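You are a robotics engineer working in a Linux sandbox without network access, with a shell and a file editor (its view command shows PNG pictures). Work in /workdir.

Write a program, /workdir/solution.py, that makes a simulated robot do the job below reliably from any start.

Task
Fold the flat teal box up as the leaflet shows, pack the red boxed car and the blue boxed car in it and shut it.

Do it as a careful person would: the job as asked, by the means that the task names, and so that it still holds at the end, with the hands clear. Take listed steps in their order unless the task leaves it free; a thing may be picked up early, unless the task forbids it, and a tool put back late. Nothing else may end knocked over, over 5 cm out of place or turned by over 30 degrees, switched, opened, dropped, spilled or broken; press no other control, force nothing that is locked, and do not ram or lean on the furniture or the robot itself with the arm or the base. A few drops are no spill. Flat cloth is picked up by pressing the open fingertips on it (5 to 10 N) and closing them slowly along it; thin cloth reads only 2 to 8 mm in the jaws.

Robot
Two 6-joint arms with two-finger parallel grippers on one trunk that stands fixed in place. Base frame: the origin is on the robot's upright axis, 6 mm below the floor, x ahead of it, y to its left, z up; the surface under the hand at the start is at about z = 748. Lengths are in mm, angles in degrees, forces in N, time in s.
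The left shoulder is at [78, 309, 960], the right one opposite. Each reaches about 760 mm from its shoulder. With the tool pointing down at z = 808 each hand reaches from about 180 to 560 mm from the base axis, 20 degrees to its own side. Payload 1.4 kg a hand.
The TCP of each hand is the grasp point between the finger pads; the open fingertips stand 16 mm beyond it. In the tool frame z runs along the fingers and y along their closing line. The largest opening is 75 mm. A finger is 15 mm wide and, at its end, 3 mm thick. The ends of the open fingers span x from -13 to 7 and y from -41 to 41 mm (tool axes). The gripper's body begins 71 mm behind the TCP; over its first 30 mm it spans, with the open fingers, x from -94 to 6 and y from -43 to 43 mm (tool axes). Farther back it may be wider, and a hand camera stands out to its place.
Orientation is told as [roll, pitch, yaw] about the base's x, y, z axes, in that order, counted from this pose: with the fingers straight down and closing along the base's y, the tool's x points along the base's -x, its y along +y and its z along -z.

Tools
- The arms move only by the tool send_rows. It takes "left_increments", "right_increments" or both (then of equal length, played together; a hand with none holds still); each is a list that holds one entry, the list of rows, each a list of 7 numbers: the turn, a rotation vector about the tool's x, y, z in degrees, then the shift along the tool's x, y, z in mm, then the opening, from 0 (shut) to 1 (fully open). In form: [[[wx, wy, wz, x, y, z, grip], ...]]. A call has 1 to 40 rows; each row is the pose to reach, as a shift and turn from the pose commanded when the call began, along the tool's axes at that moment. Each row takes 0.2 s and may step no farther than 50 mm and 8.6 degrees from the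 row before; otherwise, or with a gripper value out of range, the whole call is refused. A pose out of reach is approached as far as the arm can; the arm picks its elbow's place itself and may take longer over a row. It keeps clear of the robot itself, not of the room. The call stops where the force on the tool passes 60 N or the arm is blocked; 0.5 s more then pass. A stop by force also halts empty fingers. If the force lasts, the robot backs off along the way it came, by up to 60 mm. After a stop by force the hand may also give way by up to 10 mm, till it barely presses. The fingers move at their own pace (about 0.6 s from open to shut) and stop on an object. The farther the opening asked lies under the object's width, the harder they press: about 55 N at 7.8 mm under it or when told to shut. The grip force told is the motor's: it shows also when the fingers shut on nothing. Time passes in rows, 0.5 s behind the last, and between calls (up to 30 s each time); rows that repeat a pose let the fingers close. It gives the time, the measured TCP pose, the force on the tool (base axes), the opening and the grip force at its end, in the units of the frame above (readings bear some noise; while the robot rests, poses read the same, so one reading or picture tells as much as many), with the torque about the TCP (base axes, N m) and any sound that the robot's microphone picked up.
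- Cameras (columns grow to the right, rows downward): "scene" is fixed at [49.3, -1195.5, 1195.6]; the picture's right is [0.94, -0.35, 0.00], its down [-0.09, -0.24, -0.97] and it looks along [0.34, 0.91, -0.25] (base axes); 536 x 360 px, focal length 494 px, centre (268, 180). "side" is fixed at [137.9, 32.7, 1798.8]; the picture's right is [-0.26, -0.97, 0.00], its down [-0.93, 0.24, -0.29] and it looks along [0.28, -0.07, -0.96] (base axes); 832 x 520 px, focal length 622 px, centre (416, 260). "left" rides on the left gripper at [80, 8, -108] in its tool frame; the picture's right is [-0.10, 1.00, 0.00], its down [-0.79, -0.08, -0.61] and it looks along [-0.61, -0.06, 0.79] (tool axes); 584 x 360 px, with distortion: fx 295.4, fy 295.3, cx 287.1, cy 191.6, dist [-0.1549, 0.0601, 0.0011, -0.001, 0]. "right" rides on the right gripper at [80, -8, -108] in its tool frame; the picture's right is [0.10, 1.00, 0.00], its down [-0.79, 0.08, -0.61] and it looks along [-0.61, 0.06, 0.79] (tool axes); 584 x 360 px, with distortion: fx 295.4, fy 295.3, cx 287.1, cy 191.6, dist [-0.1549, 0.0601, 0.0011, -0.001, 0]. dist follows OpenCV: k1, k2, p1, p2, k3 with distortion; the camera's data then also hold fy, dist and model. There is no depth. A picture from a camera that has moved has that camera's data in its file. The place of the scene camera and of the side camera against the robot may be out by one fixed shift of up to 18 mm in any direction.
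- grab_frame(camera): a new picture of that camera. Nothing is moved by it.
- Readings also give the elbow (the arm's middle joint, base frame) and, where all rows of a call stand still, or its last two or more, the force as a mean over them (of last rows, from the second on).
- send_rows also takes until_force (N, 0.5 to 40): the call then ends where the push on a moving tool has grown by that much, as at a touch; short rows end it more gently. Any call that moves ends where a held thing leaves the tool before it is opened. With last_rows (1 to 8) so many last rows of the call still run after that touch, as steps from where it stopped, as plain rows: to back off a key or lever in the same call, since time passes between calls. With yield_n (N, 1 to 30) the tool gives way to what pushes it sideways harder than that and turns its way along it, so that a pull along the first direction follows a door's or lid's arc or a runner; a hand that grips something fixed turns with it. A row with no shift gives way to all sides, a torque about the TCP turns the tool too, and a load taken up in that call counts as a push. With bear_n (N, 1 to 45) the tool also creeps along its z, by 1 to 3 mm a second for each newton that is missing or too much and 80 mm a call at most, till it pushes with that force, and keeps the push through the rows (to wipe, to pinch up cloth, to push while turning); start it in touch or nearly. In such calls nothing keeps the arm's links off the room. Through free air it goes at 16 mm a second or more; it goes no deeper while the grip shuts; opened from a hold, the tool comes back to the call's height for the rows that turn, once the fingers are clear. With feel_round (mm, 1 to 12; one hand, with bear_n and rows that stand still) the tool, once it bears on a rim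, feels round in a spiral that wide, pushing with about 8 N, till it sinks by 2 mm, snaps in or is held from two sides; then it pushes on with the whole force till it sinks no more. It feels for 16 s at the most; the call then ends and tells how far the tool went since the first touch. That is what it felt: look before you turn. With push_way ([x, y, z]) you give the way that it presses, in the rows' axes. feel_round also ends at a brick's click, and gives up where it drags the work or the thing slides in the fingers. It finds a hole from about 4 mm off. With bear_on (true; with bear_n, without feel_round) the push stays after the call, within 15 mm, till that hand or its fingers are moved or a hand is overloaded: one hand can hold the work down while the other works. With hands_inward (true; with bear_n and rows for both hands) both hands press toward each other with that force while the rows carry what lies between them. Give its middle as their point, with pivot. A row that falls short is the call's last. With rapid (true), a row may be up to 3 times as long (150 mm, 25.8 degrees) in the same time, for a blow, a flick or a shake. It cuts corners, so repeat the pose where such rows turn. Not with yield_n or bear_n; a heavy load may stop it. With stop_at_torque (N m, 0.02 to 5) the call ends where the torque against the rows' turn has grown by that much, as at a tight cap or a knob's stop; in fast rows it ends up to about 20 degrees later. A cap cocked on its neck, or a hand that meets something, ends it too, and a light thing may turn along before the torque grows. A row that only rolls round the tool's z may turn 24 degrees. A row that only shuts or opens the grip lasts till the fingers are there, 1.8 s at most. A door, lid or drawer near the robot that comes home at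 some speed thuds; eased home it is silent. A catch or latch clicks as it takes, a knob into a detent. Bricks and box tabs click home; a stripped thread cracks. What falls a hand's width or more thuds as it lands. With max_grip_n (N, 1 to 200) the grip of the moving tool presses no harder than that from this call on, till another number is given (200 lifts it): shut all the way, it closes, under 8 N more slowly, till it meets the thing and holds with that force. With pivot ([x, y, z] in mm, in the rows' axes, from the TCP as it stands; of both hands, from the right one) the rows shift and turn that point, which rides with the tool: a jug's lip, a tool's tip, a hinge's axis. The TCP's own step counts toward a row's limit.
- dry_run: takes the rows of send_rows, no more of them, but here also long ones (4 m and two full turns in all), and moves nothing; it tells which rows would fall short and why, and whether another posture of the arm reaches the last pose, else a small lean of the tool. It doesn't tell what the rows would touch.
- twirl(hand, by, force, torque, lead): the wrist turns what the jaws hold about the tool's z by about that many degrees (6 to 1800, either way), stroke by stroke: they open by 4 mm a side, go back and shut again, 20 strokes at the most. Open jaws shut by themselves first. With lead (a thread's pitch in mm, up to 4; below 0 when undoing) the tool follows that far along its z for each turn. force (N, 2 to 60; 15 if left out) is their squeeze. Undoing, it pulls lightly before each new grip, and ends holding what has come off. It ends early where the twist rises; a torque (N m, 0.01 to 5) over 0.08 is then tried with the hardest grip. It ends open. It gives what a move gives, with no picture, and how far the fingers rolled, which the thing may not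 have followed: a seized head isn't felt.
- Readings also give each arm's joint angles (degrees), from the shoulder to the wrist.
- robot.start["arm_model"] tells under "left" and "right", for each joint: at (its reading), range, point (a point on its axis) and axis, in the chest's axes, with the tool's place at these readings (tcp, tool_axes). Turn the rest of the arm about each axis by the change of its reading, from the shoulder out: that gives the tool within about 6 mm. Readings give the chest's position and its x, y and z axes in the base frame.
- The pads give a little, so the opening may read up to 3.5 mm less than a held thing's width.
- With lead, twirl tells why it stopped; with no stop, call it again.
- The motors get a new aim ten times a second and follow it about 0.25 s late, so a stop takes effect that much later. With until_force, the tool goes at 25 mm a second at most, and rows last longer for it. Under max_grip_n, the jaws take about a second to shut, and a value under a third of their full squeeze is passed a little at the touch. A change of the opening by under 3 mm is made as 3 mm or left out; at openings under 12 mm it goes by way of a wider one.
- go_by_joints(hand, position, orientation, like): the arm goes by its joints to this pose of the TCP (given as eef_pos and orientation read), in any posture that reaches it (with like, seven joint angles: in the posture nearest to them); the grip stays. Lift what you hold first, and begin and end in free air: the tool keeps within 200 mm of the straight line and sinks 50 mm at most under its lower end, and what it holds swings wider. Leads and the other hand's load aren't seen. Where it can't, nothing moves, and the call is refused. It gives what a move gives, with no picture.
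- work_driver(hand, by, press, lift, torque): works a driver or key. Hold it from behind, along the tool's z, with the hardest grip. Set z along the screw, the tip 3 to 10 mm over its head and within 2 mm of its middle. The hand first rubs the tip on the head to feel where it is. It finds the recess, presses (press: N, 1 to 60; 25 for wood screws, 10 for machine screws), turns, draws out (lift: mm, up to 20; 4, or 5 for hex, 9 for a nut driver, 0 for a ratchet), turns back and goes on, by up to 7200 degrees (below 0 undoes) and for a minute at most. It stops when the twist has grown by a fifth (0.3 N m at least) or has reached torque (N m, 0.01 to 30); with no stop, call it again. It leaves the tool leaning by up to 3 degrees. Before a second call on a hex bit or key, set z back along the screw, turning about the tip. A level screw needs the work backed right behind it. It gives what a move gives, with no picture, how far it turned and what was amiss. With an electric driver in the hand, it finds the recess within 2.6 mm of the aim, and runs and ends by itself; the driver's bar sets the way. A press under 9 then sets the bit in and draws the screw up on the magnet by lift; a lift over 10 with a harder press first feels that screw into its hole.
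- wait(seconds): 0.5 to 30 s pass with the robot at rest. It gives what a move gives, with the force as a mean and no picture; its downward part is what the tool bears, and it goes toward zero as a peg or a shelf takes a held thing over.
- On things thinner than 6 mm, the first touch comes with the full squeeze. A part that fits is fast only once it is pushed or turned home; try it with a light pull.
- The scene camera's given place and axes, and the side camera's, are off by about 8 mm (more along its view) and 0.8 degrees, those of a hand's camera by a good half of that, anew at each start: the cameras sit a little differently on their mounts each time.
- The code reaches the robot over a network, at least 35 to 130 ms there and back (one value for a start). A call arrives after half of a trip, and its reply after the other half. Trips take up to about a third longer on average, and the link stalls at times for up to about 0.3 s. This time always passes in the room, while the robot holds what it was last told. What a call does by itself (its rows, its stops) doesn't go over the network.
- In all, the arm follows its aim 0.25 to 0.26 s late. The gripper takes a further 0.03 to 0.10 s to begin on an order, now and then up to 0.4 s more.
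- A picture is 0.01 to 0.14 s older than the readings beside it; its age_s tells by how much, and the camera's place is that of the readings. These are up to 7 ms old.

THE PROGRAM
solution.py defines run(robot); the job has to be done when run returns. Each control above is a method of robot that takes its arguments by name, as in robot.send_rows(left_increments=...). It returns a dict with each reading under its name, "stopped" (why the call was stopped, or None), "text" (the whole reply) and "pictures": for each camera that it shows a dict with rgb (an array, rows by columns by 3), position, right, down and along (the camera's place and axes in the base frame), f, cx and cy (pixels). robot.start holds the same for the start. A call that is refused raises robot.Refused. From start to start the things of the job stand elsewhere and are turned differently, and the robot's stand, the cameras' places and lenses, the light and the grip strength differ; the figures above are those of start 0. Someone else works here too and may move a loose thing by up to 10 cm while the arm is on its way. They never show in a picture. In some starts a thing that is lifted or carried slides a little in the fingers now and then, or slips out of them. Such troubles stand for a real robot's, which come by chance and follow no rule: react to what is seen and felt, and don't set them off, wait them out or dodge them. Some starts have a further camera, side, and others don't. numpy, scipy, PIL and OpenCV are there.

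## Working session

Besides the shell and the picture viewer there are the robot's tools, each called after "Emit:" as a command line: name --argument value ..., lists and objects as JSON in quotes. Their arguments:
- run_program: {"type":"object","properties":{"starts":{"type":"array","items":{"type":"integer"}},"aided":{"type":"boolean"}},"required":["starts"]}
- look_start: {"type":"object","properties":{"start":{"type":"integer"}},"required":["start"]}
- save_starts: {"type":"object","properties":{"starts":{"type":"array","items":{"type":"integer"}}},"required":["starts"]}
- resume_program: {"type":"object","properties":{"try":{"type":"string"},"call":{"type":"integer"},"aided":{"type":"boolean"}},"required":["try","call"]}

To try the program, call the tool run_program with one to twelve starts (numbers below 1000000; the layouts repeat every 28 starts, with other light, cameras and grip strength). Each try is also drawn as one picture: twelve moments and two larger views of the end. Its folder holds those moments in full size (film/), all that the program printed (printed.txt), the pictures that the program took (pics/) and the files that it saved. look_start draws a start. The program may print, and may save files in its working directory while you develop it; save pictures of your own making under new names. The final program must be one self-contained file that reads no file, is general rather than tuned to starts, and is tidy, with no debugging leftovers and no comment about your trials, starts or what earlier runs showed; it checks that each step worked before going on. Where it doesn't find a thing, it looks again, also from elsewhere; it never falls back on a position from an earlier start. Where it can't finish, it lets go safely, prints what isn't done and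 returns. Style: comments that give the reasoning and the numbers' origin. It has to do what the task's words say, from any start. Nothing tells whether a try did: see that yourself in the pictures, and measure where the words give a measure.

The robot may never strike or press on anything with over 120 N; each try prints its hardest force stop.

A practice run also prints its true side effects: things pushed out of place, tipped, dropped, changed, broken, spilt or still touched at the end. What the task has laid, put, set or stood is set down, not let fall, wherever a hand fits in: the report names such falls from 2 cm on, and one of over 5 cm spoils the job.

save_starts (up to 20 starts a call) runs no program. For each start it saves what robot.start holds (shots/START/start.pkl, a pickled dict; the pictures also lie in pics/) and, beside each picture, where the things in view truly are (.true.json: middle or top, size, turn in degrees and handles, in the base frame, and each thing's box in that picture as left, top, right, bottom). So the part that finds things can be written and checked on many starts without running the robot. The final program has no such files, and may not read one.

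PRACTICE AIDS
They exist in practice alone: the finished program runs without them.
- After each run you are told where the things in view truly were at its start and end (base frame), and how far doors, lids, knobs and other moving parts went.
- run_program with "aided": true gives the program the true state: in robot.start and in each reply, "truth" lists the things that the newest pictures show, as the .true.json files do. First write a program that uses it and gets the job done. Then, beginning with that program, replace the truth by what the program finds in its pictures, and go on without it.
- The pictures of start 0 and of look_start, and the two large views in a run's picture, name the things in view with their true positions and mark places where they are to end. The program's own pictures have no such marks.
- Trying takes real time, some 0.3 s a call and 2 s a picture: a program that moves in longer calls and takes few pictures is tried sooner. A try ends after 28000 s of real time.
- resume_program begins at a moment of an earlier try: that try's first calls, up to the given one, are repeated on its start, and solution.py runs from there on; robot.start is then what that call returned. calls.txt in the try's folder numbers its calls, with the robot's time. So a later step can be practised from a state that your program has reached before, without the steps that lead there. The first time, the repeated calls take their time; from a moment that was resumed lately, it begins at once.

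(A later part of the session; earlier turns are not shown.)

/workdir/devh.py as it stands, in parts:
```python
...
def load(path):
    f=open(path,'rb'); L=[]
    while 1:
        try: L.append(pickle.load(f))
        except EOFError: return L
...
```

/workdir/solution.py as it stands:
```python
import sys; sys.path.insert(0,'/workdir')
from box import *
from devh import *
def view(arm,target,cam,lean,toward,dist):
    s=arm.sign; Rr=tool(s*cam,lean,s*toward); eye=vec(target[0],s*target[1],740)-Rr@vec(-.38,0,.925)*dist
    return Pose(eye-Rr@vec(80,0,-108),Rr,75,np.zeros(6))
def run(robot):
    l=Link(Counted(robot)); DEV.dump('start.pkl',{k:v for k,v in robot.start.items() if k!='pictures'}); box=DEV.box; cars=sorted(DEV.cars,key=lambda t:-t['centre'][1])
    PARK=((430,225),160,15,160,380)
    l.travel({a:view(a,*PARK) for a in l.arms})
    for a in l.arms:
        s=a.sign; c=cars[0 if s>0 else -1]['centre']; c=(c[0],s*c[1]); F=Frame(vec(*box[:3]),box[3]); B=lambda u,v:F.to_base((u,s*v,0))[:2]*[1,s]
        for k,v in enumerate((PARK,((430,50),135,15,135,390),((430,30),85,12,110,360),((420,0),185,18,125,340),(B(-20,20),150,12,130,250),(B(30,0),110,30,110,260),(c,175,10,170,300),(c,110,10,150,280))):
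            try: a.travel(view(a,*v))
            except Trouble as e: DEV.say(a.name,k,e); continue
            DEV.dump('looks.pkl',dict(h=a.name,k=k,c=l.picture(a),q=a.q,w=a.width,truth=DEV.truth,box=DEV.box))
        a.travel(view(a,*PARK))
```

View /workdir/start0/pics/000_side.png

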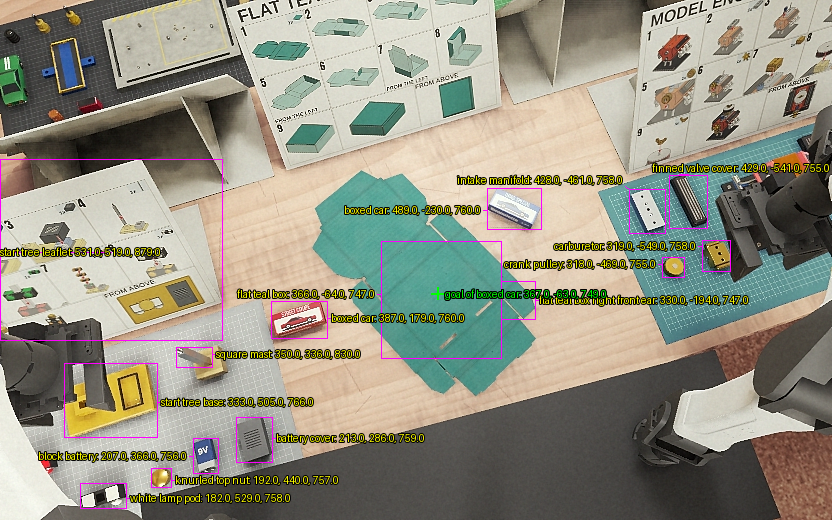

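```bash
cd /workdir && for r in 035 036 037 038 039 040 041 042 043 044 045 046 047 048 049 050 051 052; do echo == $r; tail -n +3 runs/${r}_start6/solution.py | cut -c1-330; done
```

```text
== 035
def run(robot):
    b=Rig.load(robot,'/workdir/runs/021_start6/state_sides.pkl'); sync(b); dry=type(robot).__name__=='R'
    overbend2(b,1)
    if dry: b.ang.update(LS=92,LFE=-40,LBE=-40)
    ear(b,-1,-1,145); need(b,RFE=(60,100))
    b.move(left=b.at('left',(-40,130,110),lean(V,20,az(120))))
    p,R=pinch(b,'right',-1,35,10); carry(b,'right',p,R,(388,36),-54)
    b.move(right=[b.at('right',*wallpose(-1,a,35,10),F=(0,0,-8)) for a in np.linspace(b.ang['RS'],82,3)],rstep=4,hold=2); b.save('p1')
    ear2(b,1,-1,140); b.save('ears')
    roll(b); roll3(b)
== 036
def run(robot):
    b=Rig.load(robot,'/workdir/runs/035_start6/state_f2.pkl'); sync(b); v0=25
    h='left'; R=lambda l:rv([0,-l,0])@lean(V,np.interp(l,[20,36],[15,8]),-V); side=1 if R(0)[0,1]>0 else -1
    def P(z,g,F=0,l=0): return b.at(h,(-62,v0+3,z),R(l),TIP,g,-F*Z)
    def S(t): T(b,t,h); print('   ',b.force(h),b.last['left_finger_force'])
    for N in (30,40,200):
        b.move(left=P(20,0,0),hold=5,kw=dict(max_grip_n=N)); S(f'pinch {N}')
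    for F in (12,24):
        b.move(left=P(16,0,F),step=3,hold=1); S(f'push {F}')
    b.move(left=P(b.rel(h)[2],0,0),hold=1); b.move(left=P(b.rel(h)[2],.3,0),hold=3); S('rel')
    b.save('f3'); print(b.last['text'])
== 037
def run(robot):
    b=Rig.load(robot,'/workdir/runs/035_start6/state_f2.pkl'); sync(b); v0=25
    h='left'; R=lambda l:rv([0,-l,0])@lean(V,np.interp(l,[20,36],[15,8]),-V); side=1 if R(0)[0,1]>0 else -1
    def P(z,g,F=0,l=0): return b.at(h,(-62,v0+3,z),R(l),TIP,g,-F*Z)
    def S(t): T(b,t,'right'); print('   ',b.L.w)
    b.move(left=P(20,0,0),hold=5,kw=dict(max_grip_n=45)); b.move(left=P(20,0,5))
    p,Rw=wallpose(-1,92,35,10); b.move(right=b.at('right',p,Rw)); b.jaws('right',.3); b.move(right=b.at('right',p+Z*60,Rw,g=.3)); S('let go'); b.jaws('right',0)
    Rp=lean(az(-25),23,-U)
    b.move(right=[b.at('right',(-61,-58,75),Rp)],hold=1); b.move(right=[b.at('right',(-61,-58,48),Rp)],step=6); S('on')
    for F in (8,16,24): b.move(right=[b.at('right',(-61,-58,46),Rp,F=-Z*F)],step=6,hold=1); S(F)
    for N in (20,12,8,5):
        b.move(left=P(20,0,5),hold=3,kw=dict(max_grip_n=N)); S(f'pinch {N}')
    b.jaws(h,.3); S('open'); b.move(right=[b.at('right',(-61,-58,48),Rp),b.at('right',(-61,-58,80),Rp)]); S('off')
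    b.save('f3')
== 038
def run(robot):
    b=Rig.load(robot,'/workdir/runs/037_start6/state_f3.pkl'); sync(b)
    b.move(right=b.at('right',(40,-150,130),lean(az(-60),20,az(230))))
    p,R=A(-62,28,20),lean(V,15,-V); b.jaws('left',0,45); carry(b,'left',p,R,(325,100),-74)
    b.jaws('left',.3); b.move(left=[b.at('left',p+Z*60,R,g=.3),b.at('left',(-150,0,130),R,g=1)]); b.save('p2')
    crease(b,'right',(190,-71.8),-V,35,U,31,170,dwell=0)
    crease(b,'right',(240.5,0),U,36,-V,30,170,dwell=0)
    crease(b,'right',(190,71.8),V,35,U,31,170,dwell=25)
    b.save('w')
== 039
def run(robot):
    b=Rig.load(robot,'/workdir/runs/038_start6/state_p2.pkl'); sync(b)
    crease(b,'right',(190,-71.8),-V,35,U,33,170,dwell=0); need(b,RW=(70,120))
    crease(b,'right',(190,71.8),V,35,U,33,170,dwell=25)
    crease(b,'right',(240.5,0),U,36,-V,32,170,dwell=0)
    b.save('w')
== 040
def run(robot):
    b=Rig.load(robot,'/workdir/runs/038_start6/state_p2.pkl'); sync(b)
    crease(b,'right','RW',(190,-71.8),-V,35,U,172,87)
    crease(b,'right','LW',(190,71.8),V,35,U,172,87,dwell=20)
    crease(b,'right','FL',(240.5,0),U,36,-V,172,87)
    b.save('w')
== 041
def run(robot):
    b=Rig.load(robot,'/workdir/runs/040_start6/state_w.pkl'); sync(b)
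    b.move(right=b.at('right',(260,-20,90),lean(U,15,-V),g=1))
    pinchfront(b); carry(b,'left',*FWP,(295,90),-62); dropfront(b)
    b.move(left=b.at('left',(0,60,100),lean(V,5,az(230)),g=1))
    hold(b,"right",(210,-15),lean(az(-25),24,-V),F=12)
    backear(b,'left',1,(270,215)); backear(b,'left',-1,(130,145)); unhold(b); b.save('be')
    b.move(left=b.at('left',(-20,0,100),lean(V,5,az(200)),g=1))
    pinchfront(b); lidup(b)
== 042
def run(robot):
    b=Rig.load(robot,'/workdir/runs/041_start6/state_be.pkl'); sync(b); relook(b,'left'); relook(b,'right')
    hold(b,"right",(210,-15),lean(az(-25),24,-V),F=12)
    backear(b,'left',-1,(130,145),150); backear(b,'left',1,(270,215),150);  unhold(b); b.save('be')
    b.move(left=b.at('left',(-20,0,100),lean(V,5,az(200)),g=1))
    pinchfront(b); lidup(b)
== 043
def run(robot):
    b=Rig.load(robot,'/workdir/runs/042_start6/state_up.pkl'); sync(b); dry=type(robot).__name__=='R'
    b.move(right=lidpose(b,92,14,75,18,1.5),step=5,hold=1); T(b,'up','right'); robot.wait(seconds=30); b.n+=1
    b.move(right=[lidpose(b,a,0,s,l,0) for a,s,l in((80,85,28),(60,105,38),(42,125,38),(42,150,20))],step=15); T(b,'rest')
    dropfront(b)
    c,y,_=truecar(b,'left',0) if not dry else (A(-20,230,0),60,0); packcar(b,'left',c,y,31)
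    Rs=lean(az(150),20,-V); b.move(left=b.at('left',(-150,30,90),Rs,g=1))
    b.move(right=[b.at('right',(280,-90,130),lean(U,10,-V))])
    c,y,_=truecar(b,'right',1) if not dry else (A(340,-195,0),-10,0); b.move(right=b.at('right',(*c[:2],100),tool(-Z,az(-60)),g=1))
    packcar(b,'right',c,y,-31,); b.save('cars')
== 044
def run(robot):
    b=Rig.load(robot,'/workdir/runs/042_start6/state_up.pkl'); sync(b); dry=type(robot).__name__=='R'
    b.move(right=lidpose(b,92,14,75,18,1.5),step=5,hold=1); T(b,'up','right'); robot.wait(seconds=30); b.n+=1
    b.move(right=[lidpose(b,a,0,s,l,0) for a,s,l in((80,85,28),(60,105,38),(42,125,38),(42,150,20))],step=15); T(b,'rest')
    dropfront(b); resync(b,'left'); resync(b,'right')
    c,y,_=truecar(b,'left',0) if not dry else (A(-20,230,0),60,0); packcar(b,'left',c,y,31)
    Rs=lean(az(150),20,-V); b.move(left=b.at('left',(-150,30,90),Rs,g=1))
    b.move(right=[b.at('right',(280,-90,130),lean(U,10,-V))])
    c,y,_=truecar(b,'right',1) if not dry else (A(340,-195,0),-10,0); b.move(right=b.at('right',(*c[:2],100),tool(-Z,az(-60)),g=1))
    packcar(b,'right',c,y,-31,); b.move(right=b.at('right',(6,-31,190),tool(-Z,az(-20)),g=1)); b.move(right=b.at('right',(200,-31,190),tool(-Z,-V),g=1));  b.save('cars'); sync(b)
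    if dry: b.ang['BW']=45
    shut(b)
== 045
def run(robot):
    b=Rig.load(robot,'/workdir/runs/044_start6/state_shut.pkl'); sync(b); h='right'; Rs=lean(az(150),24,-V)
    b.move(right=lidpose(b,91,66,88,28,1.3),step=8,hold=1); T(b,'eased',h)
    b.move(left=[b.at('left',(-85,35,56),Rs),b.at('left',(-60,35,54),Rs,F=U)],step=8,hold=1); T(b,'poked','left')
    for a,ld,s,l in ((88,78,88,28),(90,85,88,28)):
        b.move(right=lidpose(b,a,ld,s,l,2),step=8,hold=1); T(b,f'{a} {ld} {lidface(a,ld,s)[0]}',h)
    b.move(left=b.at('left',(-100,35,80),Rs))
    for F in (3,8,15): b.move(right=lidpose(b,91,92,88,20,F),hold=1); T(b,'pressed',h)
    b.save('shut')
    b.move(right=[lidpose(b,91,92,88,20,0),b.at(h,(0,0,140),lean(U,20,-V))],step=8); T(b,'off')
    b.r.wait(seconds=10); b.ang={}; sync(b); print(b.ang)
== 046
import time
def run(robot):
    b=Rig.load(robot,'/workdir/runs/045_start6/state_shut.pkl'); sync(b); h='right'; t=time.time()
    for i in range(10): robot.wait(seconds=30)
    print(time.time()-t)
    for z in (46,52,58,66,76):
        b.move(right=[b.at(h,(-19,0,z),lean(U,20,-V))],step=8,hold=2); T(b,'off',h)
    b.move(right=[b.at(h,(0,0,180),lean(U,20,-V))],step=8); T(b,'off')
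    for i in range(3): b.r.wait(seconds=20); b.ang={}; sync(b); print(b.ang['BW'],b.ang['LID'],b.ang.get('FL'))
== 047
def run(robot):
    b=Rig.load(robot,'/workdir/runs/037_start6/state_f3.pkl'); sync(b); dry=type(robot).__name__=='R'
    if dry: b.ang.update(LS=89,RS=89,LBE=-35)
    b.move(right=b.at('right',(130,-130,130),lean(U,10,az(240)),g=1))
    p,R=FWP; b.move(left=b.at('left',p,R,g=.3),hold=1); b.jaws('left',0,45)
    carry(b,'left',p,R,(305,70),-68); b.move(left=b.at('left',p,R,F=-6*Z),hold=1); b.save('p2')
    backear2(b,-1); backear2(b,1); b.save('be')
    b.move(right=b.at('right',(170,-30,110),lean(U,10,az(270)),g=1))
    crease2(b,'right','RW',(190,-71.8),-V,35,U,172,88,dwell=10)
    crease2(b,'right','LW',(190,71.8),V,35,U,172,88,dwell=10); b.save('w')
    crease2(b,'right','FL',(240.5,0),U,36,-V,125,58); b.save('fl')
== 048
def run(robot):
    b=Rig.load(robot,'/workdir/runs/047_start6/state_be.pkl'); sync(b); dry=type(robot).__name__=='R'
    b.move(right=b.at('right',(170,-30,110),lean(U,10,az(270)),g=1))
    crease3(b,'right','RW',(190,-71.8),-V,35,U,172,88)
    crease3(b,'right','LW',(190,71.8),V,35,U,172,88); b.save('w')
    crease3(b,'right','FL',(240.5,0),U,36,-V,125,56); b.save('fl')
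    relook(b,'left'); lidup(b)
    b.move(right=[lidpose(b,a,0,s,l,0) for a,s,l in((80,85,28),(60,105,38),(40,125,38),(40,150,20))],step=15); T(b,'rest')
    dropfront(b); resync(b,'left'); resync(b,'right')
    c,y,_=truecar(b,'left',0) if not dry else (A(-60,230,0),68,0); packcar(b,'left',c,y,31)
    Rs=lean(az(150),20,-V); b.move(left=b.at('left',(-150,30,90),Rs,g=1))
    b.move(right=[b.at('right',(280,-90,130),lean(U,10,-V))])
    c,y,_=truecar(b,'right',1) if not dry else (A(360,-140,0),0,0); b.move(right=b.at('right',(*c[:2],100),tool(-Z,az(-60)),g=1))
    packcar(b,'right',c,y,-31,); b.move(right=b.at('right',(6,-31,190),tool(-Z,az(-20)),g=1)); b.move(right=b.at('right',(200,-31,190),tool(-Z,-V),g=1));  b.save('cars'); sync(b)
    if dry: b.ang.update(BW=45,FL=65)
    shut2(b)
== 049
def run(robot):
    b=Rig.load(robot,'/workdir/runs/048_start6/state_up.pkl'); sync(b); dry=type(robot).__name__=='R'
    b.move(right=[lidpose(b,a,0,s,l,0) for a,s,l in((80,85,28),(60,105,38),(40,125,38),(40,150,20))],step=15); T(b,'rest')
    dropfront(b); resync(b,'left'); resync(b,'right'); relook(b,'left'); relook(b,'right')
    c,y,_=truecar(b,'left',0) if not dry else (A(-60,230,0),68,0); packcar(b,'left',c,y,31)
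    Rs=lean(az(150),20,-V); b.move(left=b.at('left',(-150,30,90),Rs,g=1))
    b.move(right=[b.at('right',(280,-90,130),lean(U,10,-V))]); relook(b,'right')
    c,y,_=truecar(b,'right',1) if not dry else (A(360,-140,0),0,0); b.move(right=b.at('right',(*c[:2],100),tool(-Z,az(-60)),g=1))
    packcar(b,'right',c,y,-31,); b.move(right=b.at('right',(6,-31,190),tool(-Z,az(-20)),g=1)); b.move(right=b.at('right',(200,-31,190),tool(-Z,-V),g=1));  b.save('cars'); sync(b)
    if dry: b.ang.update(BW=45,FL=65)
    shut2(b)
== 050
def run(robot):
    b=Rig.load(robot,'/workdir/runs/048_start6/state_up.pkl'); sync(b); dry=type(robot).__name__=='R'
    b.move(right=[lidpose(b,a,0,s,l,0) for a,s,l in((80,85,28),(60,105,38),(40,125,38),(40,150,20))],step=15); T(b,'rest')
    dropfront(b); resync(b,'left'); resync(b,'right'); relook(b,'left'); relook(b,'right')
    c,y,_=truecar(b,'left',0) if not dry else (A(-60,230,0),68,0); packcar(b,'left',c,y,31)
    Rs=lean(az(150),20,-V); b.move(left=b.at('left',(-150,30,90),Rs,g=1))
    b.move(right=[b.at('right',(280,-90,130),lean(U,10,-V))]); relook(b,'right')
    c,y,_=truecar(b,'right',1) if not dry else (A(360,-140,0),0,0); b.move(right=b.at('right',(*c[:2],100),tool(-Z,az(-60)),g=1))
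    b.save('red'); DRY.append(''); packcar(b,'right',c,y,-31,); print(b.last['text'][:1500]); return
    b.move(right=b.at('right',(6,-31,170),tool(-Z,az(-20)),g=1)); b.move(right=b.at('right',(200,-31,190),tool(-Z,-V),g=1));  b.save('cars'); sync(b)
    if dry: b.ang.update(BW=45,FL=65)
    shut2(b)
== 051
def run(robot):
    b=Rig.load(robot,'/workdir/runs/048_start6/state_up.pkl'); sync(b); dry=type(robot).__name__=='R'
    b.move(right=[lidpose(b,a,0,s,l,0) for a,s,l in((80,85,28),(60,105,38),(40,125,38),(40,150,20))],step=15); T(b,'rest')
    dropfront(b); relook(b,'left'); relook(b,'right')
    c,y,_=truecar(b,'left',0) if not dry else (A(-60,230,0),68,0); packcar(b,'left',c,y,31)
    Rs=lean(az(150),10,-V); b.move(left=b.at('left',(-170,110,160),Rs,g=1))
    b.move(right=[b.at('right',(280,-90,150),lean(U,10,-V))]); relook(b,'right')
    c,y,_=truecar(b,'right',1) if not dry else (A(360,-140,0),0,0); b.move(right=b.at('right',(*c[:2],100),tool(-Z,az(-60)),g=1))
    packcar(b,'right',c,y,-31,); b.move(right=b.at('right',(30,-31,170),lean(U,8,az(-20)),g=1)); b.move(right=b.at('right',(200,-31,180),tool(-Z,-V),g=1));  b.save('cars'); sync(b)
    if dry: b.ang.update(BW=35,FL=65)
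    shut2(b)
== 052
def run(robot):
    b=Rig.load(robot,'/workdir/runs/051_start6/state_cars.pkl'); sync(b); dry=type(robot).__name__=='R'
    if dry: b.ang.update(BW=35,FL=65)
    shut3(b)
```

```bash
cd /workdir && for r in 048 049 050 051; do echo == $r; cat runs/${r}_start6/printed.txt | cut -c1-150 | grep -v '^look' | head -70; done
```

```text
== 048
shut [192.5 -53.7  -0.6] 62.1 [296.0, 77.0, 737.0, -67.0, 0] FW89 IW90 LBE102 LS90 RBE103 RS89 WT91
top [188.  -45.1   4.3] 52.9 [296.0, 77.0, 737.0, -67.0, 0] RW60
open [190.1 -37.5  21.9] 71.5 [296.0, 77.0, 737.0, -67.0, 0] RW27
shut [192.3 -49.3  -0.6] 67.0 [296.0, 77.0, 737.0, -67.0, 0] 
top [189.1 -41.4   3.8] 33.1 [296.0, 77.0, 737.0, -67.0, 0] RW110
over [188.9 -41.    3.6] 8.6 [296.0, 77.0, 737.0, -67.0, 0] RW166
open [189.7 -35.4  22.1] 58.3 [296.0, 77.0, 737.0, -67.0, 0] RW88
shut [188.1  41.5   2.7] 63.5 [296.0, 77.0, 737.0, -67.0, 0] 
top [192.8  34.1  -2.9] 47.2 [296.0, 77.0, 737.0, -67.0, 0] LW75
open [190.9  36.3  19.3] 65.3 [296.0, 77.0, 737.0, -67.0, 0] LW36
shut [188.2  35.4   2.9] 62.1 [296.0, 76.0, 737.0, -67.0, 0] 
top [193.6  26.4  -2.7] 32.9 [296.0, 76.0, 737.0, -67.0, 0] LW116
NOTE 301 ['stopped in row 7 (right hand): the held thing left the tool; the commanded pose is now the measured one']
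over [194.6  26.3  -3.1] 4.5 [298.0, 77.0, 737.0, -67.0, 0] LW172
open [192.1  13.9  11.9] 58.3 [297.0, 77.0, 737.0, -67.0, 0] LW100
saved w call 305
shut [215.6  -1.    2.9] 61.4 [297.0, 76.0, 737.0, -67.0, 0] LFE90
top [211.8  -1.4   3.9] 46.6 [297.0, 76.0, 737.0, -67.0, 0] FL74
open [204.   -1.3  20.6] 65.2 [297.0, 77.0, 737.0, -67.0, 0] FL35
shut [208.   -1.    2.9] 62.1 [298.0, 76.0, 737.0, -67.0, 0] BW-2
top [204.1  -1.4   3.9] 30.2 [298.0, 76.0, 737.0, -67.0, 0] FL120
open [196.7  -3.9  22.4] 59.0 [298.0, 76.0, 737.0, -67.0, 0] FL62
saved fl call 319
tipped [-73.6  19.9  28.3] 8.8 [294.0, 79.0, 764.0, -66.0, 13] RFE90
under [218.5  -5.   18.2] 0.0 [294.0, 79.0, 764.0, -66.0, 13] 
down [218.5  -5.1  18.1] 0.0 [307.0, 79.0, 739.0, -67.0, 1] BW8 LID7
25 [198.2   0.   73.7] [201.   -3.9  71. ] 0.0 [307.0, 79.0, 740.0, -67.0, 2] BW19 LID13
45 [159.7   0.  105.5] [164.  -3. 106.] 0.0 [307.0, 81.0, 739.0, -67.0, 1] 
70 [105.2   0.  124.2] [104.9  -3.9 125.3] 0.0 [307.0, 81.0, 738.0, -67.0, 1] BW64
92 [ 58.3   0.  118.9] [ 56.8  -3.2 125.2] 0.0 [307.0, 81.0, 738.0, -67.0, 1] BW89 LID10
saved up call 334
rest [307.0, 81.0, 738.0, -67.0, 0] LID1
resync left 0.7000000000000455 [-0.1 -0.1 -0.1  0.1 -0.1 -0.1] None
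resync right 0.7999999999999545 [ 0.1  0.  -0.1  0.2  0.   0.1] None
set [12.7 31.9 21.1] 32.9 [309.0, 82.0, 737.0, -66.0, 0] BW35 LBE88 LS92
set [  5.8 -32.8  13.7] 33.1 [309.0, 82.0, 737.0, -66.0, 0] 
saved cars call 361
65 0 [138.    0.  140.3] [130.4  -0.8 142.5] 57.8 [304.0, 81.0, 737.0, -66.0, 0] BW33
91 8 [ 56.5   0.  143.7] [ 52.2  -4.4 141.7] 57.8 [304.0, 81.0, 737.0, -66.0, 0] 
91 20 [ 46.8   0.  111.1] [ 41.6  -0.7 110.7] 57.8 [304.0, 81.0, 737.0, -66.0, 0] 
91 38 [38.6  0.  87.1] [35.2 -1.  86.3] 57.8 [304.0, 81.0, 737.0, -66.0, 0] 
91 55 [29.1  0.  75.4] [29.6 -1.3 69.8] 57.8 [304.0, 81.0, 737.0, -66.0, 0] 
90 68 [24.2  0.  66.6] [25.2 -2.2 60.6] 57.8 [304.0, 81.0, 737.0, -66.0, 0] BW28
saved half call 375
68 62 5.0 [-66.9   0.   83.3] [-65.2   1.2  84.5] 0.0 [304.0, 81.0, 737.0, -66.0, 0] 
   rear [73.8 -1.7 30.9]
68 76 5.0 [-63.9   0.   79.2] [-40.8  11.4  82.1] 0.0 [304.0, 81.0, 737.0, -66.0, 0] 
   rear [55.  -4.1 35.4]
68 108 5.0 [-54.9   0.   73.8] [-33.   11.6  77. ] 0.0 [304.0, 81.0, 737.0, -66.0, 0] 
   rear [55.  -4.1 35.4]
68 108 2.0 [-54.9   0.   73.8] [-41.6   6.4  76.2] 0.0 [304.0, 81.0, 737.0, -66.0, 0] 
   rear [61.8 -3.7 32.4]
73 106 2.0 [-57.6   0.   63. ] [-44.3   4.4  67.7] 0.0 [304.0, 81.0, 737.0, -66.0, 0] 
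   rear [61.5 -2.5 31.5]
79 103 2.0 [-59.9   0.   49.8] [-45.5   4.3  54.2] 0.0 [304.0, 81.0, 737.0, -66.0, 0] 
   rear [61.1 -1.9 27.7]
eased [-62.9   1.9  48.3] 0.0 [304.0, 81.0, 737.0, -66.0, 0] BW25 LID-1
   rear [71.4 -2.8 16.2]
pressed [24.8 -3.1 35.2] 57.6 [304.0, 83.0, 737.0, -66.0, 0] BW13
pressed [26.7 -2.4 33.6] 57.6 [304.0, 83.0, 737.0, -66.0, 0] BW10
pressed [26.8 -2.5 32.8] 57.8 [304.0, 83.0, 737.0, -66.0, 0] 
saved shut call 386
off [304.0, 83.0, 737.0, -66.0, 0] BW17
{'WT': 89.2, 'FW': 89.3, 'IW': 89.8, 'RFE': 89.5, 'LID': -1.4, 'LS': 91.8, 'RW': 88.5, 'LW': 98.5, 'RS': 89.0, 'FL': 60.8, 'BW': 17.1, 'RBE': 102.5}
{'WT': 89.2, 'FW': 89.3, 'IW': 89.8, 'RFE': 89.5, 'LID': -1.4, 'LS': 91.8, 'RW': 88.5, 'LW': 98.5, 'RS': 89.0, 'FL': 60.8, 'BW': 17.1, 'LBE': 87.5}
== 049
rest [307.0, 81.0, 738.0, -67.0, 1] BW37 FL62 FW89 IW90 LBE102 LS90 LW99 RBE103 RS89 RW88 WT91
resync left 0.7000000000000455 [-0.  -0.1  0.   0.  -0.   0.1] None
resync right 0.7999999999999545 [-0.   0.  -0.   0.1  0.  -0. ] None
set [ 0.9 31.7 11.3] 32.8 [307.0, 81.0, 737.0, -67.0, 0] BW36 LFE90 RFE90
set [ -1.9 -31.1  38.3] 32.9 [307.0, 81.0, 737.0, -67.0, 0] 
Traceback (most recent call last):
  File "solution.py", line 11, in run
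    packcar(b,'right',c,y,-31,); b.move(right=b.at('right',(6,-31,190),tool(-Z,az(-20)),g=1)); b.move(right=b.at('right',(200,-31,190),tool(-Z,-V),g=1
                                 ~~~~~~^^^^^^^^^^^^^^^^^^^^^^^^^^^^^^^^^^^^^^^^^^^^^^^^^^^^^^
  File "/workdir/core.py", line 85, in move
    s.play(P,**kw)
    ~~~~~~^^^^^^^^
  File "/workdir/core.py", line 55, in play
    if e>1 or m<1: raise RuntimeError(f'reach {h} {p} {torpy(R)} {q} {e} {m}')
                   ^^^^^^^^^^^^^^^^^^^^^^^^^^^^^^^^^^^^^^^^^^^^^^^^^^^^^^^^^^^
RuntimeError: reach right [297.3  59.4 937. ] [ 0.  0. 93.] [ 61.   48.6  46.   88.5  89.9 -33.5] 0.0008346348411902479 -0.49175926116991775
== 050
NOTE 336 ["right joints allow a turn about the tool's z of: [130.0, -110.0]"]
rest [307.0, 81.0, 738.0, -67.0, 1] FL62 FW89 IW90 LBE102 LS90 LW99 RBE103 RFE90 RS89 RW88 WT91
NOTE 337 ["left joints allow a turn about the tool's z of: [160.0, -80.0]"]
NOTE 338 ["left joints allow a turn about the tool's z of: [160.0, -80.0]"]
resync left 0.7000000000000455 [-0.  -0.1  0.  -0.1 -0.1  0. ] None
resync right 0.7999999999999545 [-0.  -0.  -0.   0.2  0.  -0. ] None
NOTE 344 ["left joints allow a turn about the tool's z of: [120.0, -110.0]"]
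NOTE 345 ["left joints allow a turn about the tool's z of: [120.0, -110.0]"]
NOTE 346 ["left joints allow a turn about the tool's z of: [120.0, -110.0]"]
NOTE 347 ["left joints allow a turn about the tool's z of: [80.0, -160.0]"]
NOTE 348 ["left joints allow a turn about the tool's z of: [80.0, -160.0]"]
set [-0.2 30.5 10.3] 32.8 [307.0, 81.0, 737.0, -67.0, 0] BW35 LFE90
NOTE 349 ["left joints allow a turn about the tool's z of: [80.0, -160.0]"]
NOTE 350 ["left joints allow a turn about the tool's z of: [80.0, -160.0]"]
NOTE 351 ["left joints allow a turn about the tool's z of: [140.0, -110.0]"]
NOTE 352 ["right joints allow a turn about the tool's z of: [130.0, -110.0]"]
NOTE 355 ["right joints allow a turn about the tool's z of: [180.0, -70.0]"]
saved red call 355
DRY 356 {'stopped': None, 'text': 'every row is in reach', 'every row is in reach': '', 'pictures': {}}
NOTE 357 ["right joints allow a turn about the tool's z of: [240.0, -10.0]"]
NOTE 359 ["right joints allow a turn about the tool's z of: [240.0, -10.0]"]
NOTE 361 ["right joints allow a turn about the tool's z of: [240.0, -10.0]"]
NOTE 363 ["right joints allow a turn about the tool's z of: [170.0, -60.0]"]
NOTE 365 ["right joints allow a turn about the tool's z of: [180.0, -60.0]"]
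DRY 366 {'stopped': None, 'text': 'right hand would fall short: row 5, 6, 7, 8, 9 (row 5: the arm would meet the other arm; short by 8.0 mm and 0.0 de
NOTE 367 ['right hand out of reach, approached as far as the arm can: row 5 (row 5: the arm would meet the other arm; short by 8.0 mm and 0.0 degrees)
set [ -0.8 -31.3  38.9] 32.9 [307.0, 81.0, 737.0, -67.0, 0] 
NOTE 369 ["right joints allow a turn about the tool's z of: [0.0, -60.0]"]
NOTE 371 ["right joints allow a turn about the tool's z of: [170.0, -60.0]"]
t: 696.0
left_eef_pos: [276.0, 232.3, 841.8]
left_orientation: [-18.4, 12.7, 14.9]
left_ft_force: [1.9, -0.1, -0.8]
left_torque: [0.0, 0.0, -0.01]
left_grip_width: 74.9
left_finger_force: 0.0
left_joint angles: [-0.6, 15.1, 0.0, 126.7, 45.8, 69.1, 14.9]
left_elbow: [149.0, 301.1, 1215.0]
right_eef_pos: [280.4, 57.8, 853.2]
right_orientation: [2.8, 1.9, 114.7]
right_ft_force: [2.6, 4.8, -1.4]
right_torque: [0.12, -0.07, 0.03]
right_grip_width: 42.8
right_finger_force: 0.1
right_joint angles: [63.0, 46.9, 0.0, 68.0, 68.5, 89.8, -51.6]
right_elbow: [157.1, -110.0, 1140.1]
right joints allow a turn about the tool's z of: [170.0, -60.0]
chest position: [-0.0, 0.1, 960.0]
chest axes: [[1.0, 0.0, 0.0], [0.0, 1.0, 0.0], [0.0, 0.0, 1.0]]
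== 051
rest [307.0, 81.0, 738.0, -67.0, 1] FL62 FW89 IW90 LBE102 LS90 LW99 RBE103 RFE90 RS89 RW88 WT91
set [-0.5 28.4 14.1] 32.8 [307.0, 81.0, 737.0, -67.0, 0] BW36 LFE90
set [ -7.6 -40.3  16.6] 33.1 [307.0, 81.0, 737.0, -67.0, 0] 
saved cars call 363
65 0 [138.    0.  140.3] [136.8  -3.  135.6] 55.6 [307.0, 81.0, 737.0, -67.0, 0] BW61 LID3
91 8 [ 56.5   0.  143.7] [ 55.6  -3.3 144.5] 55.6 [307.0, 83.0, 738.0, -66.0, 1] BW90 LID7
91 20 [ 46.8   0.  111.1] [ 44.9  -2.4 118.2] 55.6 [308.0, 83.0, 737.0, -66.0, 0] LID16
91 38 [38.6  0.  87.1] [32.6 -3.5 97.5] 55.8 [307.0, 84.0, 737.0, -66.0, 0] LID34
91 55 [29.1  0.  75.4] [24.  -4.1 86.6] 55.8 [307.0, 84.0, 737.0, -66.0, 0] LID46
90 68 [24.2  0.  66.6] [23.2 -4.2 85.8] 55.8 [307.0, 84.0, 737.0, -66.0, 0] 
saved half call 377
68 62 5.0 [-66.9   0.   83.3] [-70.1   0.   83.8] 0.0 [307.0, 84.0, 737.0, -66.0, 0] FL70 LID54
   rear [69.3 -5.7 45.4]
68 76 5.0 [-63.9   0.   79.2] [-53.5   5.9  77.8] 0.0 [306.0, 92.0, 737.0, -70.0, 0] FL112 LID50
   rear [60.6 -5.7 47.9]
68 108 5.0 [-54.9   0.   73.8] [-44.3   5.2  75.8] 0.0 [306.0, 92.0, 737.0, -70.0, 0] FL127
   rear [60.4 -5.7 47.9]
68 108 2.0 [-54.9   0.   73.8] [-47.5   5.7  74.6] 0.0 [306.0, 92.0, 737.0, -70.0, 0] FL123
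   rear [61.6 -5.5 47.4]
73 106 2.0 [-57.6   0.   63. ] [-48.9   5.6  66.9] 0.0 [306.0, 92.0, 737.0, -70.0, 0] BW87 FL121 LID59
   rear [61.6 -5.6 44.5]
79 103 2.0 [-59.9   0.   49.8] [-52.7   5.1  56.1] 0.0 [306.0, 92.0, 737.0, -70.0, 0] BW84 FL116 LBE98 LID67 RBE98
   rear [61.1 -5.5 40.3]
eased [-66.8   2.7  49.8] 0.0 [306.0, 92.0, 737.0, -70.0, 0] FL100 LBE95 LID71 RBE94
   rear [62.  -5.3 35.9]
pressed [16.3 -6.  58.1] 56.0 [306.0, 92.0, 737.0, -70.0, 0] FL69 LBE91 LID81 RBE91
pressed [16.8 -5.9 57.1] 56.2 [306.0, 92.0, 737.0, -70.0, 0] 
pressed [18.4 -5.  50.1] 56.3 [307.0, 91.0, 737.0, -70.0, 0] BW87 FL34 LBE89 LID89
saved shut call 388
off [307.0, 91.0, 737.0, -70.0, 0] BW52 FL54 LID49
{'WT': 89.2, 'FW': 89.3, 'IW': 89.9, 'LID': 49.0, 'FL': 54.0, 'RFE': 89.5, 'LW': 98.4, 'RW': 88.1, 'RS': 89.2, 'LS': 89.6, 'BW': 52.3, 'LBE': 89.1}
{'WT': 89.2, 'FW': 89.3, 'IW': 89.9, 'LID': 49.0, 'FL': 54.0, 'RFE': 89.5, 'LW': 98.4, 'RW': 88.1, 'RS': 89.2, 'LS': 89.6, 'BW': 52.3, 'LBE': 89.1}
```

View /workdir/runs/052_start6/film.png

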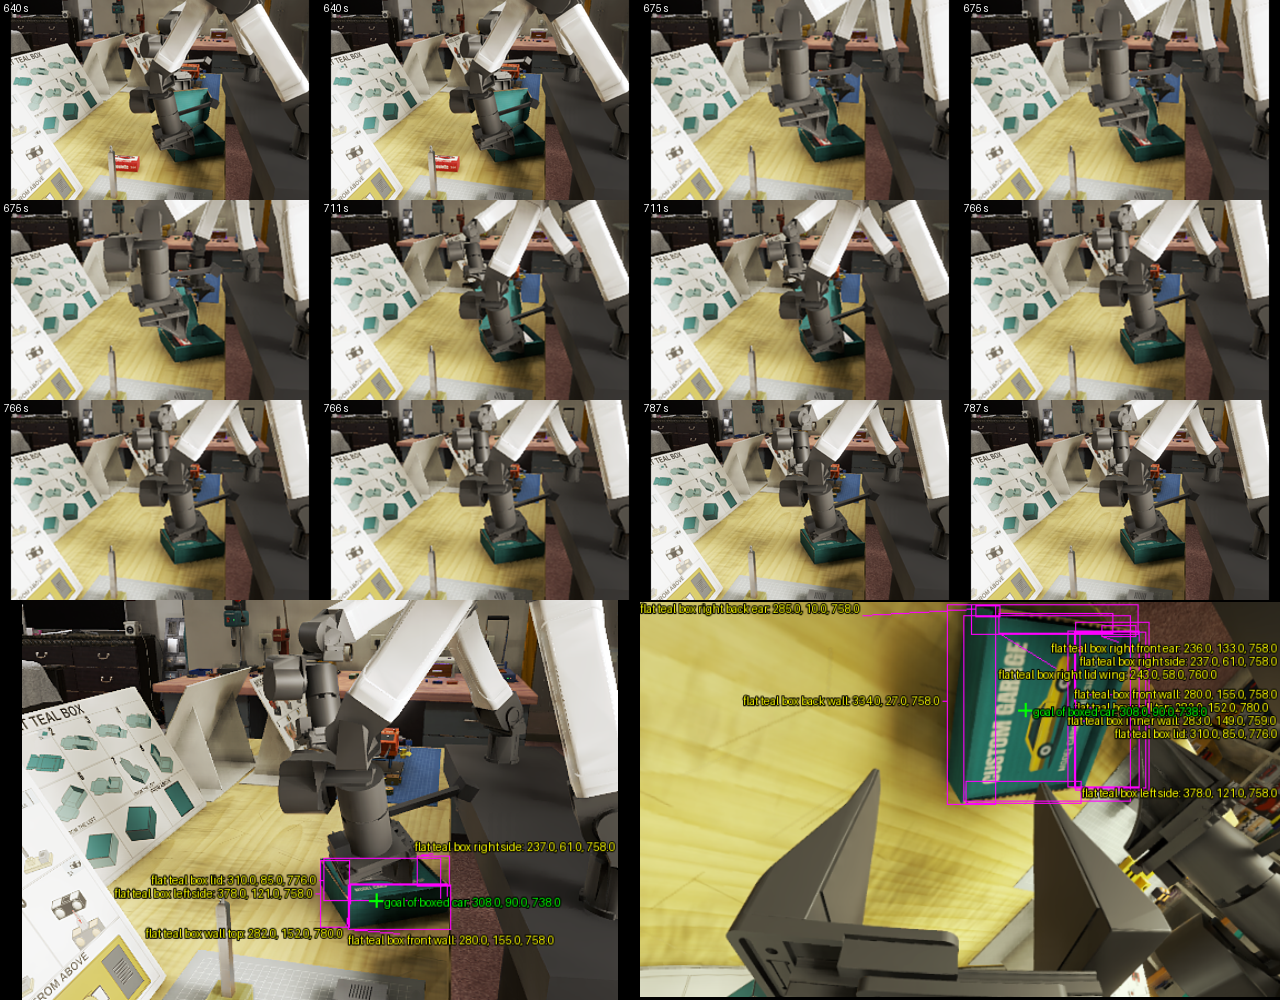

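```bash
cd /workdir && ls shots | tr '\n' ' '; ls v | tr '\n' ' '; cat tab.py | head -40; cat m2.py; python - <<'E'
import json,glob
for k in range(28):
    f=sorted(glob.glob(f'/workdir/shots/{k}/pics/*.true.json'))
    T={}
    for x in f:
        j=json.load(open(x))
        for t in (j if isinstance(j,list) else j.get('things',j.get('truth',[]))): T[(t['name'],tuple(t.get('centre',t.get('top',[0]))))]=t
    b=[t for t in T.values() if t['name']=='flat teal box'][0]; c=sorted([t for t in T.values() if t['name']=='boxed car'],key=lambda t:-t['centre'][1])
    print(k,len(f),[round(x) for x in b['centre']],round((b['yaw']+270)%360-180),[([round(x) for x in t['centre'][:2]],round(t['yaw'])) for t in c])
E
```

```text
0 1 10 11 12 13 14 15 16 17 18 19 2 20 21 22 23 24 25 26 27 3 4 5 6 7 8 9 a.png b.png scene0.png scene1.png scene2.png scene3.png side0.png side1.png side2.png side3.png import pickle, json, glob, numpy as np
parts={}
for s in range(28):
    d=pickle.load(open(f'shots/{s}/start.pkl','rb'))
    th={}
    for f in glob.glob(f'shots/{s}/pics/*.true.json'):
        for t in json.load(open(f))['things']:
            th[(t['name'],tuple(t.get('centre',t.get('top'))))]=t
    b=[t for (n,c),t in th.items() if n=='flat teal box'][0]
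    cars=[t for (n,c),t in th.items() if n=='boxed car']
    print(s,'side' in d['pictures'],b['centre'],int(b['yaw']+90),'|',[([int(x) for x in c['centre'][:2]],[int(x) for x in c['size']],int(c['yaw'])) for c in cars])
    a=np.radians(b['yaw']+90); R=np.array([[np.cos(a),np.sin(a)],[-np.sin(a),np.cos(a)]])
    for (n,c),t in th.items():
        if n.startswith('flat teal box '):
            for k in ('centre','top','pivot','handles'):
                if k in t:
                    p=np.ravel(t[k])[:3]-b['centre']
                    parts.setdefault((n[14:],k),[]).append([*(R@p[:2]),p[2]])
for k,v in sorted(parts.items()): print(k,len(v),np.round(np.mean(v,0),1),np.round(np.std(v,0),1))
import cv2,numpy as np
def sheet(ims,cols,name='v/a.png',w=None):
    if w: ims=[cv2.resize(i,(w,int(i.shape[0]*w/i.shape[1])),interpolation=cv2.INTER_AREA) for i in ims]
    H=max(i.shape[0] for i in ims); W=max(i.shape[1] for i in ims)
    ims=[cv2.copyMakeBorder(i if i.ndim==3 else cv2.cvtColor(i,cv2.COLOR_GRAY2BGR),0,H-i.shape[0],0,W-i.shape[1],cv2.BORDER_CONSTANT) for i in ims]
    while len(ims)%cols: ims.append(ims[0]*0)
    cv2.imwrite('/workdir/'+name,np.vstack([np.hstack(ims[i:i+cols]) for i in range(0,len(ims),cols)]))
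0 4 [366, -64, 747] 28 [([387, 179], -87), ([489, -230], -131)]
1 4 [365, 24, 739] -16 [([324, 232], -9), ([481, -252], -96)]
2 4 [280, 84, 733] 16 [([374, 375], -167), ([282, -123], -169)]
3 4 [362, 52, 741] 17 [([386, 266], -136), ([335, -150], 76)]
4 4 [339, 36, 736] 29 [([287, 291], -170), ([424, -173], -78)]
5 4 [419, -65, 744] -15 [([456, 181], -36), ([394, -236], -73)]
6 4 [438, -33, 737] 7 [([379, 178], -63), ([303, -311], -69)]
7 4 [393, -36, 733] -36 [([394, 193], 61), ([303, -206], 164)]
8 4 [438, 54, 739] 16 [([377, 239], 134), ([518, -223], -34)]
9 4 [420, 21, 739] 15 [([446, 237], 171), ([377, -180], 25)]
10 4 [437, 51, 733] 21 [([372, 260], 45), ([398, -154], -94)]
11 4 [431, 50, 746] 13 [([522, 270], 51), ([559, -209], 80)]
12 4 [339, -14, 735] -33 [([435, 141], 158), ([397, -258], -84)]
13 4 [307, -11, 739] 25 [([397, 241], 119), ([343, -238], 57)]
14 4 [494, -13, 741] -76 [([502, 323], -118), ([311, -27], 141)]
15 4 [441, 126, 743] 8 [([302, 301], -27), ([479, -92], 3)]
16 4 [316, -48, 736] -14 [([474, 129], -169), ([332, -304], 126)]
17 4 [339, -50, 749] 6 [([398, 164], 133), ([265, -247], 58)]
18 4 [418, 56, 733] 0 [([300, 221], 164), ([359, -219], 114)]
19 4 [308, 77, 742] 4 [([415, 380], 46), ([313, -111], 173)]
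20 4 [401, -14, 742] -8 [([461, 234], 92), ([426, -188], 161)]
21 4 [359, 41, 740] 33 [([333, 281], -123), ([581, -139], -36)]
22 4 [336, -84, 751] 3 [([271, 186], -84), ([258, -304], 173)]
23 4 [390, 33, 739] 30 [([359, 291], -158), ([378, -188], -164)]
24 4 [347, -73, 743] -17 [([331, 243], 18), ([345, -285], -118)]
25 4 [298, 83, 738] -12 [([300, 368], -48), ([362, -146], 77)]
26 4 [357, -22, 745] 28 [([457, 216], -52), ([463, -257], -145)]
27 4 [352, 36, 745] -19 [([465, 217], -138), ([365, -216], 68)]
```

```bash
cd /workdir && grep -l drag runs/*/printed.txt | tr '\n' ' '; for r in $(grep -l drag runs/*/printed.txt | tail -4); do echo == $r; grep -n -A1 drag $r | cut -c1-140 | head -24; done; tail -n +3 runs/015_start27/solution.py | cut -c1-250
```

```text
runs/013_start6/printed.txt runs/015_start27/printed.txt runs/021_start6/printed.txt == runs/013_start6/printed.txt
2:drag [-25.1  54.1   3. ] [-29.7 -20.9   2.8] [6.  0.5 4.3] 75.1 [411.0, -22.0, 737.0, 4.0, 0] {}
3:drag [-77.   78.6   4.9] [-85.8   4.    3. ] [5.6 0.1 6.2] 75.1 [360.0, -5.0, 737.0, 0.0, 0] {}
4-up [-76.8  76.7  89.5] [-85.6   2.2  87.9] [-0.1 -0.9 -0.5] 75.1 [358.0, -5.0, 737.0, 0.0, 0] {}
== runs/015_start27/printed.txt
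4: drag [16.7 12.9 -0. ]
5: drag [-2.7  2.4  0. ]
6-look left 121 121 d [-13.5 -13.5   2.3] [-0.3 -0.   3. ]
7: drag [14.7  0.2 -0. ]
8: drag [ 3.3 -0.2 -0. ]
9-look left 119 119 d [-2.  -4.2 -0.1] [-0.2  0.  -0.7]
10: drag [ 6.2  0.3 -0. ]
11: drag [ 5.5  0.4 -0. ]
12: drag [5.3 0.4 0. ]
13-look left 125 125 d [-0.3 -2.1 -0. ] [ 0.1 -0.2 -0.2]
14: drag [ 5.9  0.7 -0. ]
15: drag [ 4.9  0.5 -0. ]
16: drag [ 3.3  0.3 -0. ]
17-look left 119 119 d [-1.1 -2.2  0.2] [-0.1  0.  -0.6]
18:dragged [393.0, 82.0, 745.0, -33.0, 0] {}
19-saved placed call 58
== runs/021_start6/printed.txt
35: drag [11.3 26.6 -0. ]
36: drag [-17.3 -19.7  -0. ]
37: drag [-15.6 -16.7  -0. ]
38-look right 47 207 d [ 54.6 -54.7   2.5] [ 24.4  20.4 -10.8]
39: drag [-13.6   0.3  -0. ]
40: drag [-10.1  -2.5  -0. ]
41: drag [-5.9 -3.9 -0. ]
42-look right 26 146 d [-90.7   7.6  43.8] [42.9 13.8  3.8]
--
49:    drag(b,'right',(368,35),-45); b.box['left']=b.box['right']; b.save('p1');
50-    ~~~~^^^^^^^^^^^^^^^^^^^^^^^^
51:  File "/workdir/steps.py", line 17, in drag
52-    b.move(**{h:b.at(h,(0,0,50),R,g=1)},hold=1); b.move(**{h:[b.at(h,(0,0,3),R,g=1),b.at(h,(0,0,3),R,g=1,F=F)]},step=12)
def run(robot):
    b=Rig(robot); bf=boxframe(robot.start); b.box={'left':bf,'right':bf}; print(bf[0])
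    b.survey(); b.save('cal')
    drag(b,'left',(360,35),-45); sync(b); T(b,'dragged'); b.box['right']=b.box['left']; b.save('placed')
    for name,c,n in(('RS',(0,-76.5,0),-V),('LS',(0,76.5,0),V)):
        straddle(b,'left',c,n,43.5,-U,0,16,22); sync(b)
        straddle(b,'left',c,n,43.5,-U,b.ang.get(name,0),22,30); sync(b)
        straddle(b,'left',c,n,43.5,-U,b.ang.get(name,0),16,20); sync(b)
        pinchwall(b,'left',c,n,43.5,-U,b.ang.get(name,0),16); sync(b); b.save(name)
```

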